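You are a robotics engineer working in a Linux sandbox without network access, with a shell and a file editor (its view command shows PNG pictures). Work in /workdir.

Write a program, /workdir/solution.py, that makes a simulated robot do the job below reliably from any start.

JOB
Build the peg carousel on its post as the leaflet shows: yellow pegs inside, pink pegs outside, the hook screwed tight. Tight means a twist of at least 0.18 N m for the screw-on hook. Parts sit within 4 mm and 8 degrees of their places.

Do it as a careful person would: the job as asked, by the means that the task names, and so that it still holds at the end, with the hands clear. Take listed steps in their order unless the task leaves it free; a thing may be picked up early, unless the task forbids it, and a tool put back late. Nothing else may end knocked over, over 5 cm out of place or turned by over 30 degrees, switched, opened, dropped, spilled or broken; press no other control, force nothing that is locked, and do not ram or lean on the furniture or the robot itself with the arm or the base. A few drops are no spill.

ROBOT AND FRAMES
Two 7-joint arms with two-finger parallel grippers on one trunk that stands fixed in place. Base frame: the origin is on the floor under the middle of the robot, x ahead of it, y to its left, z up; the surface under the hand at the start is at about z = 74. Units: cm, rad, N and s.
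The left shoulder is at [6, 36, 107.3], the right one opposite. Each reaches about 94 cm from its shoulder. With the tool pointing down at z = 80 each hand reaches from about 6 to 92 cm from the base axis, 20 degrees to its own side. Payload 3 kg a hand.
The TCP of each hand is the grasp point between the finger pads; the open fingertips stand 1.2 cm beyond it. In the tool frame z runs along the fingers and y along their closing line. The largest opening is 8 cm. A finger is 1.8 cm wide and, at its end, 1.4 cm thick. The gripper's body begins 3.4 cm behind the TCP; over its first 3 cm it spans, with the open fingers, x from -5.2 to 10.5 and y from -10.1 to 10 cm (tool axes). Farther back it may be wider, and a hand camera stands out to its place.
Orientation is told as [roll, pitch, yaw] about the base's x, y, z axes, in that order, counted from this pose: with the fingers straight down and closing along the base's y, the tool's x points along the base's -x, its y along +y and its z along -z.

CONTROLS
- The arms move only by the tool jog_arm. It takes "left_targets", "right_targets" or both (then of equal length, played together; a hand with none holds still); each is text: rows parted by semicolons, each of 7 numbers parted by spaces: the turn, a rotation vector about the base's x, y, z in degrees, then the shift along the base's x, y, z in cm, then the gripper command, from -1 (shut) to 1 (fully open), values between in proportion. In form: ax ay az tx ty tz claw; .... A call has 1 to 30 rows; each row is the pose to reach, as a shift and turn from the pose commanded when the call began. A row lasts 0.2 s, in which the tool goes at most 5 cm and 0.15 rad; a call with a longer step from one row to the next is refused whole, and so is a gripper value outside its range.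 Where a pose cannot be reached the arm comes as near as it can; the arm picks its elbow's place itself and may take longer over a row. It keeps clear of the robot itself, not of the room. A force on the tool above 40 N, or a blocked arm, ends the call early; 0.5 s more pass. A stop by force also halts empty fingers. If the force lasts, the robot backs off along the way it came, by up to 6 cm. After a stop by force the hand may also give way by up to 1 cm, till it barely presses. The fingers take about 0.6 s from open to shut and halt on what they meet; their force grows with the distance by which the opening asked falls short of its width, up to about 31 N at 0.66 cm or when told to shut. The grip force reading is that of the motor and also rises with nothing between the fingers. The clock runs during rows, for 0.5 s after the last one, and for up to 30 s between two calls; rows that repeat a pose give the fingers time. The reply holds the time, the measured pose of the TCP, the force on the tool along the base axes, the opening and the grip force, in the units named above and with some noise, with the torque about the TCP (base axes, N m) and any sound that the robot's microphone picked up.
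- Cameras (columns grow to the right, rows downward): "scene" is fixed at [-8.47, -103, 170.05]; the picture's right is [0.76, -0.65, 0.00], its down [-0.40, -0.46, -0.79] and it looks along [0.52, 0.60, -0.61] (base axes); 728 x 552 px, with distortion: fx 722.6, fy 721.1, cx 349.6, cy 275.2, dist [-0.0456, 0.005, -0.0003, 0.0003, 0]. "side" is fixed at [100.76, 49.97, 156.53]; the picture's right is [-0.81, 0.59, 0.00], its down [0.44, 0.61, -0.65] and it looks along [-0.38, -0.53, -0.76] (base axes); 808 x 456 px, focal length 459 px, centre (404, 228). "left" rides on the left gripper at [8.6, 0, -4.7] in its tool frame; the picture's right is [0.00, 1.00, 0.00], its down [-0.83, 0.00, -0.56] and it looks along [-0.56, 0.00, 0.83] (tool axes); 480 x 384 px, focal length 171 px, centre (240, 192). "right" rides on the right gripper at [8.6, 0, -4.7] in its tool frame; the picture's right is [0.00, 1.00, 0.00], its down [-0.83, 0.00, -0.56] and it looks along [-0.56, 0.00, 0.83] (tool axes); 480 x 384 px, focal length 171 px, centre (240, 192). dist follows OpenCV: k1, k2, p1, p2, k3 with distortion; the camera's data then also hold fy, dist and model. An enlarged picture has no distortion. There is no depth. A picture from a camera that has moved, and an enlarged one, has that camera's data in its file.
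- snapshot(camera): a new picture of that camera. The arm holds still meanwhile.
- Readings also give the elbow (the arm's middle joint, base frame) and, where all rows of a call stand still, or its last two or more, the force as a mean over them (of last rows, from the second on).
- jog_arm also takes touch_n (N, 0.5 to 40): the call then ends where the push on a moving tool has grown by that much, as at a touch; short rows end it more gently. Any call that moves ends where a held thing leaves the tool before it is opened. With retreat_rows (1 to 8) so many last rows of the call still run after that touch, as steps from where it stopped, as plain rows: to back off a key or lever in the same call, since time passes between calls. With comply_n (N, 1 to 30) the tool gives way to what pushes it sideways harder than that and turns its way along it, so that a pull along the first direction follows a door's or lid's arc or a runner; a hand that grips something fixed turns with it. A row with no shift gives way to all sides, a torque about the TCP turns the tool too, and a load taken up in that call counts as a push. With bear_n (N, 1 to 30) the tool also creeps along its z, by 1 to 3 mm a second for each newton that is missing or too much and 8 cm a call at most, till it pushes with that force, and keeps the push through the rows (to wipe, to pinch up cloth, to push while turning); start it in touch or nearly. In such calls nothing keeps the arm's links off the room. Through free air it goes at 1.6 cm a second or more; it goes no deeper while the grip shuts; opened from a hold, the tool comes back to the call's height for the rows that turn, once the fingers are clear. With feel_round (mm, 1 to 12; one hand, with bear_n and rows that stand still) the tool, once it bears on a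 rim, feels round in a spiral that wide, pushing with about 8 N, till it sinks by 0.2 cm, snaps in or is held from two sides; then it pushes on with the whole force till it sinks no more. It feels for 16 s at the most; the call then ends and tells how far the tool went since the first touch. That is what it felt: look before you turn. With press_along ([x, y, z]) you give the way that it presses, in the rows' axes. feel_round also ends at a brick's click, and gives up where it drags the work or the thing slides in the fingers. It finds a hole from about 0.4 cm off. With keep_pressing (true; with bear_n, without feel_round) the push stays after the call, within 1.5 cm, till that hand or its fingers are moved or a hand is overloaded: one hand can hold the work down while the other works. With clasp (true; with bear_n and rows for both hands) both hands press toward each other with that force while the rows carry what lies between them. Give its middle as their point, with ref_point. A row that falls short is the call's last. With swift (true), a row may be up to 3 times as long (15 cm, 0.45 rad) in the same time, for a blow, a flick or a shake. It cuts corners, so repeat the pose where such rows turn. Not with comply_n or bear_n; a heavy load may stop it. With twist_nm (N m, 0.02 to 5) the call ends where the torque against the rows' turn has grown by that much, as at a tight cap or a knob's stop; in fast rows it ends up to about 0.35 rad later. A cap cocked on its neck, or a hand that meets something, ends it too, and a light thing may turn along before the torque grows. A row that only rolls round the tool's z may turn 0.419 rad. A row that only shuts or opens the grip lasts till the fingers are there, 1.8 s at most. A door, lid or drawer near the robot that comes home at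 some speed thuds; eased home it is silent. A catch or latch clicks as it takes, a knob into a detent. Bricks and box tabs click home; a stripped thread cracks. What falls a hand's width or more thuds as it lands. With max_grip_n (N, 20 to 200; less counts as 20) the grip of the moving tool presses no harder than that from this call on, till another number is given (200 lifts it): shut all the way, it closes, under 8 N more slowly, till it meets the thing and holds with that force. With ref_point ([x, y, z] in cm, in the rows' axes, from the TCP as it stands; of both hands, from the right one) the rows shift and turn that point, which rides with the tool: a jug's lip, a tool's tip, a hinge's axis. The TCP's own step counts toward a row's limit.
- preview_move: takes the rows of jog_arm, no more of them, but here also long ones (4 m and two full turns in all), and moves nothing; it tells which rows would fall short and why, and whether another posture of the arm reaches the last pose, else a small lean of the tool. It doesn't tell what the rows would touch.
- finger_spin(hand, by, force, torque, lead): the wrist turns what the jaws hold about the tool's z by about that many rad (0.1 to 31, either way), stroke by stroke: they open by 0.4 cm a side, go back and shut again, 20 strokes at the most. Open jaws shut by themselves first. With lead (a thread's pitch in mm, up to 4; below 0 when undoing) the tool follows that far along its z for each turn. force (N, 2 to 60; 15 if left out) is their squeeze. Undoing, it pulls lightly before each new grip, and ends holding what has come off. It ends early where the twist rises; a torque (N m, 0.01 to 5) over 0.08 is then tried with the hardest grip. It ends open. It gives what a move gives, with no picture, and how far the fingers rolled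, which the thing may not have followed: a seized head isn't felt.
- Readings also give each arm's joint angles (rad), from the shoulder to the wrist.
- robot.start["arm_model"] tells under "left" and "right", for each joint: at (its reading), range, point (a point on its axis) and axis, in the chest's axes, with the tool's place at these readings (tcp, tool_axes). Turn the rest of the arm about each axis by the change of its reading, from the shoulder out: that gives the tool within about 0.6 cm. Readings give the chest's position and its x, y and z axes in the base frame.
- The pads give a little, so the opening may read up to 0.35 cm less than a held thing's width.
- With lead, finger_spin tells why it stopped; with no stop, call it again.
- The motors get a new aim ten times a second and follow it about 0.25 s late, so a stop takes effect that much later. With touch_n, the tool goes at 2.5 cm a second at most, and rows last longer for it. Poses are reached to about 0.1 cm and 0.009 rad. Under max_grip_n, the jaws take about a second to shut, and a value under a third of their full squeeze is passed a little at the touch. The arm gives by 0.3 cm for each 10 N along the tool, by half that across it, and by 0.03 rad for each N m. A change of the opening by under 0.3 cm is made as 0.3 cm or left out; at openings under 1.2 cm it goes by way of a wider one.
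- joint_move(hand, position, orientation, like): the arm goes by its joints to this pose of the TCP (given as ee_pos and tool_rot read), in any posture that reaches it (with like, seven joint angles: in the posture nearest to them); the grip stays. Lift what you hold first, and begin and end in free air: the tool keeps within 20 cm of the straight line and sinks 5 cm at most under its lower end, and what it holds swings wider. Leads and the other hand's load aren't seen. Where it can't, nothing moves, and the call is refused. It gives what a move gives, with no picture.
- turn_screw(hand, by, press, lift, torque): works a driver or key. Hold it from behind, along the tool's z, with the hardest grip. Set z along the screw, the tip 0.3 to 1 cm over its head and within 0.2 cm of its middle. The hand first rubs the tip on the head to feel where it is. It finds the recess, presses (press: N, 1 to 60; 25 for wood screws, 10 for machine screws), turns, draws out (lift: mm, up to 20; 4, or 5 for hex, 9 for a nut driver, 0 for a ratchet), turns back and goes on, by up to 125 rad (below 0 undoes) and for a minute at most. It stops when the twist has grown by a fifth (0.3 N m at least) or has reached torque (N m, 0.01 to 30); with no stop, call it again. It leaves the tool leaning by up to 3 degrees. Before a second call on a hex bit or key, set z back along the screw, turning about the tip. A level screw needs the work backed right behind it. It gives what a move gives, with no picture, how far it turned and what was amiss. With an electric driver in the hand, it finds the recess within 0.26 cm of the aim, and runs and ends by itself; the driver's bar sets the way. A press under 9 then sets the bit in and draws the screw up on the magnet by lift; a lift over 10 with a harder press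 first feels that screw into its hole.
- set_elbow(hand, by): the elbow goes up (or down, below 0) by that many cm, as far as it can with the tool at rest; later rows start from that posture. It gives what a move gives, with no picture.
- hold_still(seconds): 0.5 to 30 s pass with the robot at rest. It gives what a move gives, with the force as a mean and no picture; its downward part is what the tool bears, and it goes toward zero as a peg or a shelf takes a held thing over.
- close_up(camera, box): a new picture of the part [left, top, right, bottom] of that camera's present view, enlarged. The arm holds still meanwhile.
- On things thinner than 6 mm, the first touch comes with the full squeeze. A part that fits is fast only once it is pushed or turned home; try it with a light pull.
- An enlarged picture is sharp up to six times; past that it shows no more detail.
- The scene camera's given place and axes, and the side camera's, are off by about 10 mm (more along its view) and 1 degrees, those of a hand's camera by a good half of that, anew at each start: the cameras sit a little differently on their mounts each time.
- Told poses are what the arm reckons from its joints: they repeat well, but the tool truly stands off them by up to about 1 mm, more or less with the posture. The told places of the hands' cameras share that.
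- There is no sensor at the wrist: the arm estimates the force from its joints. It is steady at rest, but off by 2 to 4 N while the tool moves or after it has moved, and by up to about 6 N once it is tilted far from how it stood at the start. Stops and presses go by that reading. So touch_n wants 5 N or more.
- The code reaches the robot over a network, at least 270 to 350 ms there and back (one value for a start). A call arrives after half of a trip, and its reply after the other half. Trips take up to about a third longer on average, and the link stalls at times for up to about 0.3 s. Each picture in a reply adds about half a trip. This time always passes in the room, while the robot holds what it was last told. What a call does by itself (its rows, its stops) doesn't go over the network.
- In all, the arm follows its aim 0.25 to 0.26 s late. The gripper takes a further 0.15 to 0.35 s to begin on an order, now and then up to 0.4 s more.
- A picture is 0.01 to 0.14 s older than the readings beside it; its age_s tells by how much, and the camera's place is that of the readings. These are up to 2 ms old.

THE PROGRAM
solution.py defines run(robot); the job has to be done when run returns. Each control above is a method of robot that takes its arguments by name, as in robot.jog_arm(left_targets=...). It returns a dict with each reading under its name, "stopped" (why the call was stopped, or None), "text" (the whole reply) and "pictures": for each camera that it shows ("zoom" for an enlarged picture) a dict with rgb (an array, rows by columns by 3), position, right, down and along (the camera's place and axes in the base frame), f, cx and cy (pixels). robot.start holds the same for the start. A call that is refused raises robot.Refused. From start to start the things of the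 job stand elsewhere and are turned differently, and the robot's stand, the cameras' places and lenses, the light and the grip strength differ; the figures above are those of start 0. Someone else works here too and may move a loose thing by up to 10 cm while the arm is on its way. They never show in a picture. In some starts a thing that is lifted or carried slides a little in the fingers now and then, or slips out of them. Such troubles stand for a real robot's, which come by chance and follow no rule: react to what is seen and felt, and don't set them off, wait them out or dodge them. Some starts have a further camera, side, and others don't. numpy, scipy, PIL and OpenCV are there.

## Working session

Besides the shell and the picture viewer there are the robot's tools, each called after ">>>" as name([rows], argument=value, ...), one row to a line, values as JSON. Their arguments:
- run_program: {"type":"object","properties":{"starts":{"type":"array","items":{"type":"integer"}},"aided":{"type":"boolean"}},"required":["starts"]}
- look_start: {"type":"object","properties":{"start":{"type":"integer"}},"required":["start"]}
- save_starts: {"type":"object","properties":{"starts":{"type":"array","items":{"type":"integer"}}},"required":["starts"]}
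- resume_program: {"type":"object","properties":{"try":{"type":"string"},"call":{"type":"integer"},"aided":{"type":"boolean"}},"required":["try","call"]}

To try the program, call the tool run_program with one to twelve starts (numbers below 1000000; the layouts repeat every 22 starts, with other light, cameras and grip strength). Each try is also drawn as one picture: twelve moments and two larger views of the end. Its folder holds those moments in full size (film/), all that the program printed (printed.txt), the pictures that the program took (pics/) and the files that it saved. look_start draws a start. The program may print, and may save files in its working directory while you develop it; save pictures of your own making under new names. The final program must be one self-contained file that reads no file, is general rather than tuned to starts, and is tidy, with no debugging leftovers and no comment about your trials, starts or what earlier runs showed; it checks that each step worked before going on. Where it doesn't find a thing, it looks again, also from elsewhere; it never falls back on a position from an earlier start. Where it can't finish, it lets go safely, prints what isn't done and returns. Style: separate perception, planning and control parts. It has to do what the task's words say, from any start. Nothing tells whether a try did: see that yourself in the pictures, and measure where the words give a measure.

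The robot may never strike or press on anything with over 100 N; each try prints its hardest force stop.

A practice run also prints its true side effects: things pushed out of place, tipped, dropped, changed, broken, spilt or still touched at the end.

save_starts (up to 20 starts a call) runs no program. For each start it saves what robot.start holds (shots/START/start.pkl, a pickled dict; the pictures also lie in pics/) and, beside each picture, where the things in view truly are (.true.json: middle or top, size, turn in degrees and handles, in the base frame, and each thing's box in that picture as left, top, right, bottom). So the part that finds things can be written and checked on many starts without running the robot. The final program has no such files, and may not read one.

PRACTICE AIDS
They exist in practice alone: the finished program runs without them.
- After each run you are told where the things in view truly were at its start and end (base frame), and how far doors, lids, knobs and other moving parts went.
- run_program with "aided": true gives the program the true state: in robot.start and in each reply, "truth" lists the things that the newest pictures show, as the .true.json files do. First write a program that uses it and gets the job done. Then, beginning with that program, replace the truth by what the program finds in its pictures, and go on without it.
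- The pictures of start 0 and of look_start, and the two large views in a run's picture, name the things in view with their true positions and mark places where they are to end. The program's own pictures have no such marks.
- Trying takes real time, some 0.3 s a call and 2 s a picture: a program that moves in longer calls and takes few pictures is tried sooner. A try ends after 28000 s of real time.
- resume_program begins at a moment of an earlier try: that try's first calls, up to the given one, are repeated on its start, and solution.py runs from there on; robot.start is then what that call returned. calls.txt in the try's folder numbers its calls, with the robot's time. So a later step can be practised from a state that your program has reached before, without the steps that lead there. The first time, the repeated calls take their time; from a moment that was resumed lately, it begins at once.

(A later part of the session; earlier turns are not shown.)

View /workdir/dev/m.png

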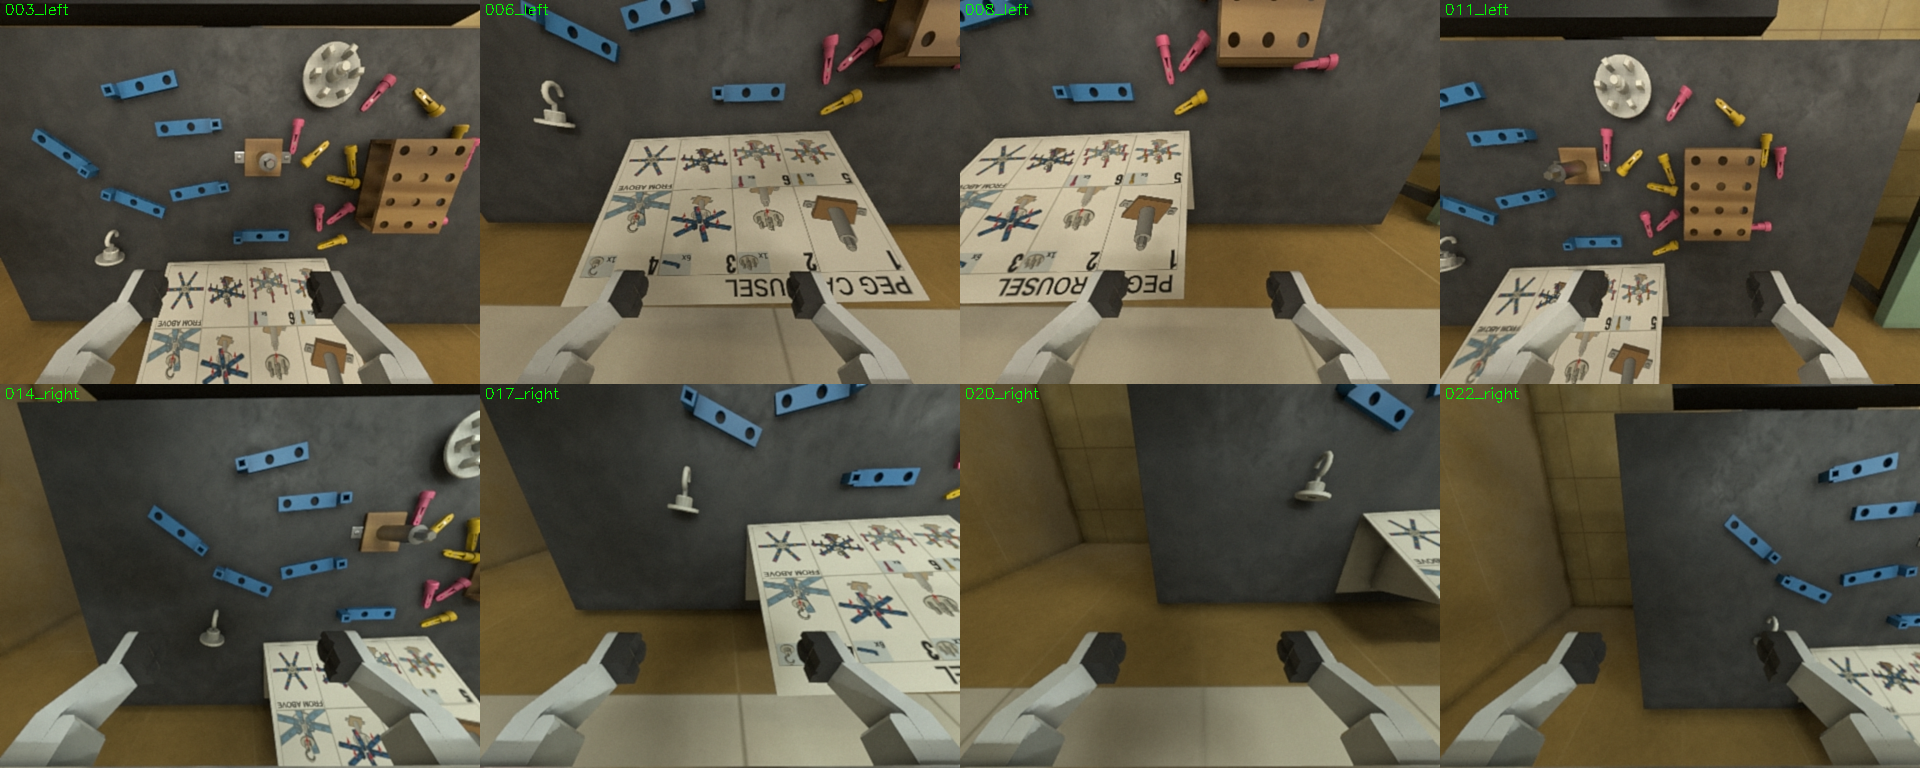

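```bash
cd /workdir; ls -la . src dev; wc -l src/*.py
```

```text
.:
total 40
drwxr-xr-x  8 agent agent 4096 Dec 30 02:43 .
drwxr-xr-x 22 root  root  4096 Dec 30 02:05 ..
drwxr-xr-x  3 agent agent 4096 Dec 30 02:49 dev
drwxr-xr-x  2 agent agent 4096 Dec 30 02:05 pics
drwxr-xr-x  9 agent agent 4096 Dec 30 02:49 runs
drwxr-xr-x 24 agent agent 4096 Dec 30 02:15 shots
-rw-r--r--  1 agent agent  876 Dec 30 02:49 solution.py
drwxr-xr-x  2 agent agent 4096 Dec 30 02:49 src
drwxr-xr-x  3 agent agent 4096 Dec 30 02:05 start0

dev:
total 11120
drwxr-xr-x 3 agent agent    4096 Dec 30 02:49 .
drwxr-xr-x 8 agent agent    4096 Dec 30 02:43 ..
drwxr-xr-x 2 agent agent    4096 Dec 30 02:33 __pycache__
-rw-r--r-- 1 agent agent     228 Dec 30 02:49 head.py
-rw-r--r-- 1 agent agent 1948190 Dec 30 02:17 lay0.png
-rw-r--r-- 1 agent agent 2048624 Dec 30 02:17 lay1.png
-rw-r--r-- 1 agent agent 2068531 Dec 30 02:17 lay2.png
-rw-r--r-- 1 agent agent 1435691 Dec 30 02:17 lay3.png
-rw-r--r-- 1 agent agent    2974 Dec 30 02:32 lib0.py
-rw-r--r-- 1 agent agent 2001755 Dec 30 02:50 m.png
-rw-r--r-- 1 agent agent 1824323 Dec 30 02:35 m2.png
-rw-r--r-- 1 agent agent    2081 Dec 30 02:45 m2.py
-rw-r--r-- 1 agent agent    1496 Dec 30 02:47 m3.py
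-rw-r--r-- 1 agent agent    6832 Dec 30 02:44 measure.py
-rw-r--r-- 1 agent agent     683 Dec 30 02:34 mont.py
-rw-r--r-- 1 agent agent     664 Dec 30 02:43 tri.py

src:
total 60
drwxr-xr-x 2 agent agent  4096 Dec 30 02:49 .
drwxr-xr-x 8 agent agent  4096 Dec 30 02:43 ..
-rw-r--r-- 1 agent agent  9228 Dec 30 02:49 a_geometry.py
-rw-r--r-- 1 agent agent  4564 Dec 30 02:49 b_shapes.py
-rw-r--r-- 1 agent agent 11022 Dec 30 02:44 c_fit.py
-rw-r--r-- 1 agent agent  8453 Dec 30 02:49 e_kinematics.py
-rw-r--r-- 1 agent agent  4861 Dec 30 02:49 g_control.py
  223 src/a_geometry.py
   89 src/b_shapes.py
  231 src/c_fit.py
  165 src/e_kinematics.py
  107 src/g_control.py
  815 total
```

```bash
cd /workdir; cat src/a_geometry.py src/b_shapes.py
```

```text
import itertools
from dataclasses import dataclass, field
from functools import cached_property, lru_cache

import cv2
import numpy as np
from scipy.spatial.transform import Rotation

# ======================================================================================================================
# Geometry: poses are 4 x 4 matrices in the base frame; lengths are in cm and angles in rad.
# ======================================================================================================================

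X, Y, Z = np.eye(3)
FINGERS_DOWN = np.diag([-1.0, 1.0, -1.0])
HANDS = ("left", "right")
OTHER = {"left": "right", "right": "left"}


def unit(v):
    v = np.asarray(v, float)
    return v / (np.linalg.norm(v, axis=-1, keepdims=True) + 1e-12)


def rot(vector):
    return Rotation.from_rotvec(vector).as_matrix()


def rotvec(matrix):
    return Rotation.from_matrix(matrix).as_rotvec()


def pose(position=(0, 0, 0), axes=None):
    out = np.eye(4)
    out[:3, 3] = position
    if axes is not None:
        out[:3, :3] = axes
    return out


def turn(vector):
    return pose(axes=rot(vector))


def inverse(t):
    return pose(-t[:3, 3] @ t[:3, :3], t[:3, :3].T)


def apply(t, points):
    return np.asarray(points, float) @ t[:3, :3].T + t[:3, 3]


def shifted(t, by):
    return pose(t[:3, 3] + by, t[:3, :3])


def frame(z, x_hint):
    """Axes with the given z, and with x as near to the hint as can be."""
    z = unit(z)
    y = unit(np.cross(z, x_hint))
    return np.column_stack([np.cross(y, z), y, z])


def heading(angle):
    return np.array([np.cos(angle), np.sin(angle), 0.0])


def yaw_of(t):
    return np.arctan2(t[1, 0], t[0, 0])


def angle_between(a, b):
    return np.arccos(np.clip(unit(a) @ unit(b), -1, 1))


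def gap(a, b):
    """Distance and angle between two poses."""
    return np.linalg.norm(a[:3, 3] - b[:3, 3]), np.linalg.norm(rotvec(a[:3, :3] @ b[:3, :3].T))


def blend(a, b, share):
    axes = rot(share * rotvec(b[:3, :3] @ a[:3, :3].T)) @ a[:3, :3]
    return pose(a[:3, 3] + share * (b[:3, 3] - a[:3, 3]), axes)


def polygon(sides):
    angles = np.arange(sides) * 2 * np.pi / sides
    return np.column_stack([np.cos(angles), np.sin(angles)])


def pieces(length, spacing):
    """Fractions that mark the middles of equal pieces of a line."""
    count = max(1, int(round(length / spacing)))
    return (np.arange(count) + 0.5) / count


def thinned(points, spacing):
    return points[np.unique(np.round(points / spacing), axis=0, return_index=True)[1]]


class Solid:
    """A convex body: one outline, scaled at each level (z, scale in x, scale in y), and then put at a pose."""

    def __init__(self, outline, levels, at=None):
        at = np.eye(4) if at is None else at
        self.rings = apply(at, [[(x * sx, y * sy, z) for x, y in outline] for z, sx, sy in levels])
        across = np.roll(self.rings, -1, axis=1) - self.rings
        self.sides = unit(np.cross(across[:-1] + across[1:], self.rings[1:] - self.rings[:-1]))
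        self.axis = at[:3, 2]
        self.smooth = len(outline) > 6
        normals = np.vstack([self.sides.reshape(-1, 3), -self.axis, self.axis])
        corners = np.vstack([self.rings[:-1].reshape(-1, 3), self.rings[0, 0], self.rings[-1, 0]])
        self.planes = np.column_stack([normals, -(normals * corners).sum(1)])

    def edges(self):
        """Each edge as its two ends, the normals of its two faces, and whether it is a crease."""
        levels, count = self.rings.shape[:2]
        for i, j in itertools.product(range(levels), range(count)):
            below = self.sides[i - 1, j] if i else -self.axis
            above = self.sides[i, j] if i < levels - 1 else self.axis
            yield self.rings[i, j], self.rings[i, (j + 1) % count], below, above, below @ above < 0.9
            if i < levels - 1:
                yield self.rings[i, j], self.rings[i + 1, j], self.sides[i, j - 1], above, not self.smooth

    def skin(self, spacing):
        """Points all over the surface."""
        middles = self.rings.mean(axis=1, keepdims=True).repeat(self.rings.shape[1], axis=1)
        rings = [middles[0], *self.rings, middles[-1]]
        points = []
        for low, high in zip(rings, rings[1:]):
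            for share in np.linspace(0, 1, 2 + int(np.linalg.norm(high - low, axis=1).max() / spacing)):
                ring = low + share * (high - low)
                across = np.roll(ring, -1, axis=0) - ring
                count = 1 + int(np.linalg.norm(across, axis=1).max() / spacing)
                points += [ring + across * k / count for k in range(count)]
        return np.vstack(points)


SQUARE = np.array([(1, -1), (1, 1), (-1, 1), (-1, -1)])


def box(xs, ys, zs, at=None):
    half = (xs[1] - xs[0]) / 2, (ys[1] - ys[0]) / 2
    middle = pose((np.mean(xs), np.mean(ys), 0))
    return Solid(SQUARE, [(zs[0], *half), (zs[1], *half)], middle if at is None else at @ middle)


def lathe(profile, sides=24, at=None):
    """A round body from its (z, radius) profile."""
    return Solid(polygon(sides), [(z, r, r) for z, r in profile], at)


def rod(a, b, radius, sides=10):
    a, b = np.asarray(a, float), np.asarray(b, float)
    return lathe([(0, radius), (np.linalg.norm(b - a), radius)], sides, pose(a, frame(b - a, (0.02, 1, 0.01))))


def rim(outline, x, y, z):
    """The edge of a hole in a face that looks up."""
    return np.column_stack([outline + (x, y), np.full(len(outline), z)])


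class Shape:
    """A thing as convex solids plus the rims of its holes, with what is needed to find it in a picture."""

    def __init__(self, solids, rims=(), spacing=0.25, soft=()):
        self.solids = [*solids, *soft]
        edges = [edge for solid in solids for edge in solid.edges()]
        edges += [(*edge[:4], False) for solid in soft for edge in solid.edges()
                  if abs(unit(edge[1] - edge[0]) @ solid.axis) > 0.5]
        edges += [(a, b, Z, Z, True) for line in rims for a, b in zip(line, np.roll(line, -1, axis=0))]
        rows = [(a + share * (b - a), unit(b - a), n1, n2, [crease, np.linalg.norm(b - a) / len(shares), 0])
                for a, b, n1, n2, crease in edges
                for shares in [pieces(np.linalg.norm(b - a), spacing)] for share in shares]
        self.points, self.tangents, self.normal1, self.normal2, extra = np.array(rows).transpose(1, 0, 2)
        self.crease, self.length = extra[:, 0] > 0, extra[:, 1]
        self.planes = np.vstack([solid.planes for solid in self.solids])
        self.starts = np.cumsum([0] + [len(solid.planes) for solid in self.solids[:-1]])
        self.corners = np.vstack([solid.rings.reshape(-1, 3) for solid in self.solids])
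        self.middle = (self.corners.min(0) + self.corners.max(0)) / 2
        self.radius = np.linalg.norm(self.corners - self.middle, axis=1).max()
        self.spacing = spacing

    @cached_property
    def skin(self):
        """Points spread evenly over the outer surface."""
        points = np.vstack([solid.skin(self.spacing * 1.2) for solid in self.solids])
        return thinned(points[self.distance(points) > -0.05], self.spacing * 1.2)

    def distance(self, points):
        """How far points lie outside the shape (a little short near its edges); below 0 inside."""
        return np.maximum.reduceat(points @ self.planes[:, :3].T + self.planes[:, 3], self.starts, axis=1).min(1)

    def hides(self, eye, points, shrink=0.02, beyond=1.0):
        """Whether the shape cuts the line from the eye to each point (or on, to `beyond` times as far)."""
        rays = points - eye
        to_middle = self.middle - eye
        near = np.linalg.norm(np.cross(unit(rays), to_middle), axis=1) < self.radius + 0.1 - min(shrink, 0)
        out = np.zeros(len(points), bool)
        if near.any():
            start = self.planes[:, :3] @ eye + self.planes[:, 3] + shrink
            slope = rays[near] @ self.planes[:, :3].T
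            slope[np.abs(slope) < 1e-9] = 1e-9
            cut = -start / slope
            enter = np.maximum.reduceat(np.where(slope < 0, cut, 0), self.starts, axis=1)
            leave = np.minimum.reduceat(np.where(slope > 0, cut, beyond), self.starts, axis=1)
            out[near] = (np.maximum(enter, 0) < np.minimum(leave, beyond)).any(1)
        return out

    def visible_edges(self, eye):
        """Indices of the edge points seen from the eye, and whether each lies on the contour against the background."""
        sight = eye - self.points
        front1, front2 = (sight * self.normal1).sum(1) > 0, (sight * self.normal2).sum(1) > 0
        index = np.flatnonzero((front1 != front2) | (front1 & front2 & self.crease))
        index = index[~self.hides(eye, self.points[index])]
        outward = self.outward(index, eye)
        contour = (front1 != front2)[index] & ~self.hides(eye, self.points[index] + 0.06 * outward, 0.0, 9.0)
        return index, outward, contour

    def outward(self, index, eye):
        """Directions across the edges and across the line of sight that point away from the body."""
        across = unit(np.cross(self.tangents[index], self.points[index] - eye))
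        away = (across * (self.normal1[index] + self.normal2[index])).sum(1)
        return across * np.where(away < 0, -1, 1)[:, None]


# ======================================================================================================================
# The things of the job, as measured. Each frame has its z up where the thing sits in the finished carousel.
# ======================================================================================================================

ARM_THICKNESS, ARM_WIDTH, ARM_END, ARM_SOCKET_TOP = 1.2, 2.7, 12.5, 2.8
ARM_HOLES = {"yellow": 5.3, "pink": 10.8}
HUB_DECK, HUB_PIN_RADIUS, HUB_PIN_TOP, HUB_SHOULDER, HUB_TOP = 2.9, 3.5, 5.6, 5.7, 7.4
PEG_LENGTH, PEG_HEAD, PEG_HEAD_RADIUS, PEG_SHANK_END = 6.9, 1.3, 1.1, 2.9
HOOK_RING_MIDDLE, HOOK_RING_RADIUS, HOOK_WIRE = 5.4, 1.7, 0.42
POST_PLATE, SPIGOT_LENGTH = 1.0, 2.15
RACK_HALF, RACK_TOP, RACK_PITCH = (9.9, 7.2), 6.0, 5.1
RACK_HOLES = [(i * RACK_PITCH, j * RACK_PITCH, RACK_TOP) for i in (-1.5, -0.5, 0.5, 1.5) for j in (-1, 0, 1)]
LEAFLET_WIDTH, LEAFLET_HEIGHT, LEAFLET_LEAN = 42.0, 29.7, 0.47

ARM = Shape([box((1.025, ARM_END), (-ARM_WIDTH / 2, ARM_WIDTH / 2), (0, ARM_THICKNESS)),
             box((-1.025, 1.025), (-0.93, 0.93), (0, ARM_SOCKET_TOP))],
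            [rim(SQUARE * (0.625, 0.525), 0, 0, ARM_SOCKET_TOP),
             *(rim(polygon(20) * 0.88, x, 0, ARM_THICKNESS) for x in ARM_HOLES.values())])

HUB = Shape([lathe([(0, 1.5), (2.4, 1.5)]), lathe([(2.4, 5.1), (HUB_DECK, 5.1)], 48),
             lathe([(HUB_DECK, 1.2), (HUB_SHOULDER, 1.2)]), lathe([(HUB_SHOULDER, 0.8), (7.1, 0.8), (HUB_TOP, 0.6)]),
             *(Solid(SQUARE, [(HUB_DECK, 0.6, 0.5), (5.33, 0.6, 0.5), (HUB_PIN_TOP, 0.45, 0.35)],
                     turn(Z * k * np.pi / 3) @ pose((HUB_PIN_RADIUS, 0, 0))) for k in range(6))])

PEG = Shape([lathe([(-PEG_HEAD, PEG_HEAD_RADIUS), (-0.2, PEG_HEAD_RADIUS), (0, 0.88)]),
             lathe([(-PEG_SHANK_END, 0.78), (-PEG_HEAD, 0.78)]),
             Solid(SQUARE, [(-PEG_LENGTH, 0.3, 0.42), (-6.1, 0.59, 0.42), (-PEG_SHANK_END, 0.59, 0.42)])])


def hook_shape():
    bend = np.linspace(-1.39, 3.25, 11)
    path = [(0, 0, 2.4), (0, 0, 3.5),
            *((HOOK_RING_RADIUS * np.cos(a), 0, HOOK_RING_MIDDLE + HOOK_RING_RADIUS * np.sin(a)) for a in bend)]
    return Shape([lathe([(0, 2.9), (0.5, 2.9)], 40), lathe([(0.5, 1.5), (2.2, 1.5), (2.4, 1.3)])],
                 soft=[rod(a, b, HOOK_WIRE) for a, b in zip(path, path[1:])])


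HOOK = hook_shape()
POST_FOOT = Shape([box((-4, 4), (-4, 4), (0, POST_PLATE)), box((-1.2, 1.2), (-6.2, 6.2), (0, 0.22))])


@lru_cache(None)
def post_shape(height):
    """The post above its plate, with the origin on the shoulder that the hub rests on."""
    return Shape([lathe([(POST_PLATE - height, 1.6), (0, 1.6)]),
                  lathe([(0, 0.92), (SPIGOT_LENGTH - 0.28, 0.92), (SPIGOT_LENGTH, 0.7)], 6)])


def rack_shape():
    (a, b), board, floor, wall = RACK_HALF, 0.8, 0.5, 0.6
    return Shape([box((-a, a), (-b, b), (RACK_TOP - board, RACK_TOP)), box((-a, a), (-b, b), (0, floor)),
                  box((-a, wall - a), (-b, b), (floor, RACK_TOP - board)),
                  box((a - wall, a), (-b, b), (floor, RACK_TOP - board))],
                 [rim(polygon(16) * 0.9, *hole) for hole in RACK_HOLES], 0.4)


RACK = rack_shape()
LEAFLET = Shape([box((0, 0.2), (-LEAFLET_WIDTH / 2, LEAFLET_WIDTH / 2), (0, LEAFLET_HEIGHT), turn(Y * LEAFLET_LEAN))],
                spacing=0.9)

# The gripper, in its tool frame.
FINGER_REACH, FINGER_HALF_WIDTH, MAX_OPENING = 1.2, 0.9, 8.0
CAMERA_MOUNT = pose((8.6, 0, -4.7), frame((-0.56, 0, 0.83), Y))
PALM_SOLIDS = [Solid(SQUARE, [(-12.4, 3.2, 10.3), (-9.0, 3.2, 10.3), (-3.4, 1.9, 10.2)]),
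               box((-5.25, -2.0), (-1.6, 1.6), (-8.1, -4.45)),
               lathe([(-25.0, 4.7), (-10.6, 4.7)], 10),
               box((-3.8, 3.8), (-9.7, 0), (-15.6, -11.0))]
CAMERA_SOLIDS = [box((-1.45, 1.45), (-1.45, 1.45), (-3.0, -0.3), CAMERA_MOUNT), rod((3, 0, -9.3), (8.5, 0, -7.2), 0.7, 6)]


def finger_solid(opening, side):
    outline = np.array([(1, 0), (1, 1), (-1, 1), (-1, 0)])
    levels = [(-3.4, 1.08, 2.56), (-2.15, 1.05, 2.56), (FINGER_REACH, FINGER_HALF_WIDTH, 1.42)]
    return Solid(outline, levels, turn(Z * np.pi * (side < 0)) @ pose((0, opening / 2, 0)))


FINGER = Shape([finger_solid(0, 1)])
GRIPPER_BODY = Shape(PALM_SOLIDS + CAMERA_SOLIDS, spacing=0.7)


@lru_cache(None)
def _gripper_shape(opening, with_camera):
    return Shape([finger_solid(opening, 1), finger_solid(opening, -1), *PALM_SOLIDS, *CAMERA_SOLIDS * with_camera], spacing=0.6)


def gripper_shape(opening, with_camera=True):
    return _gripper_shape(round(float(opening), 1), with_camera)
```

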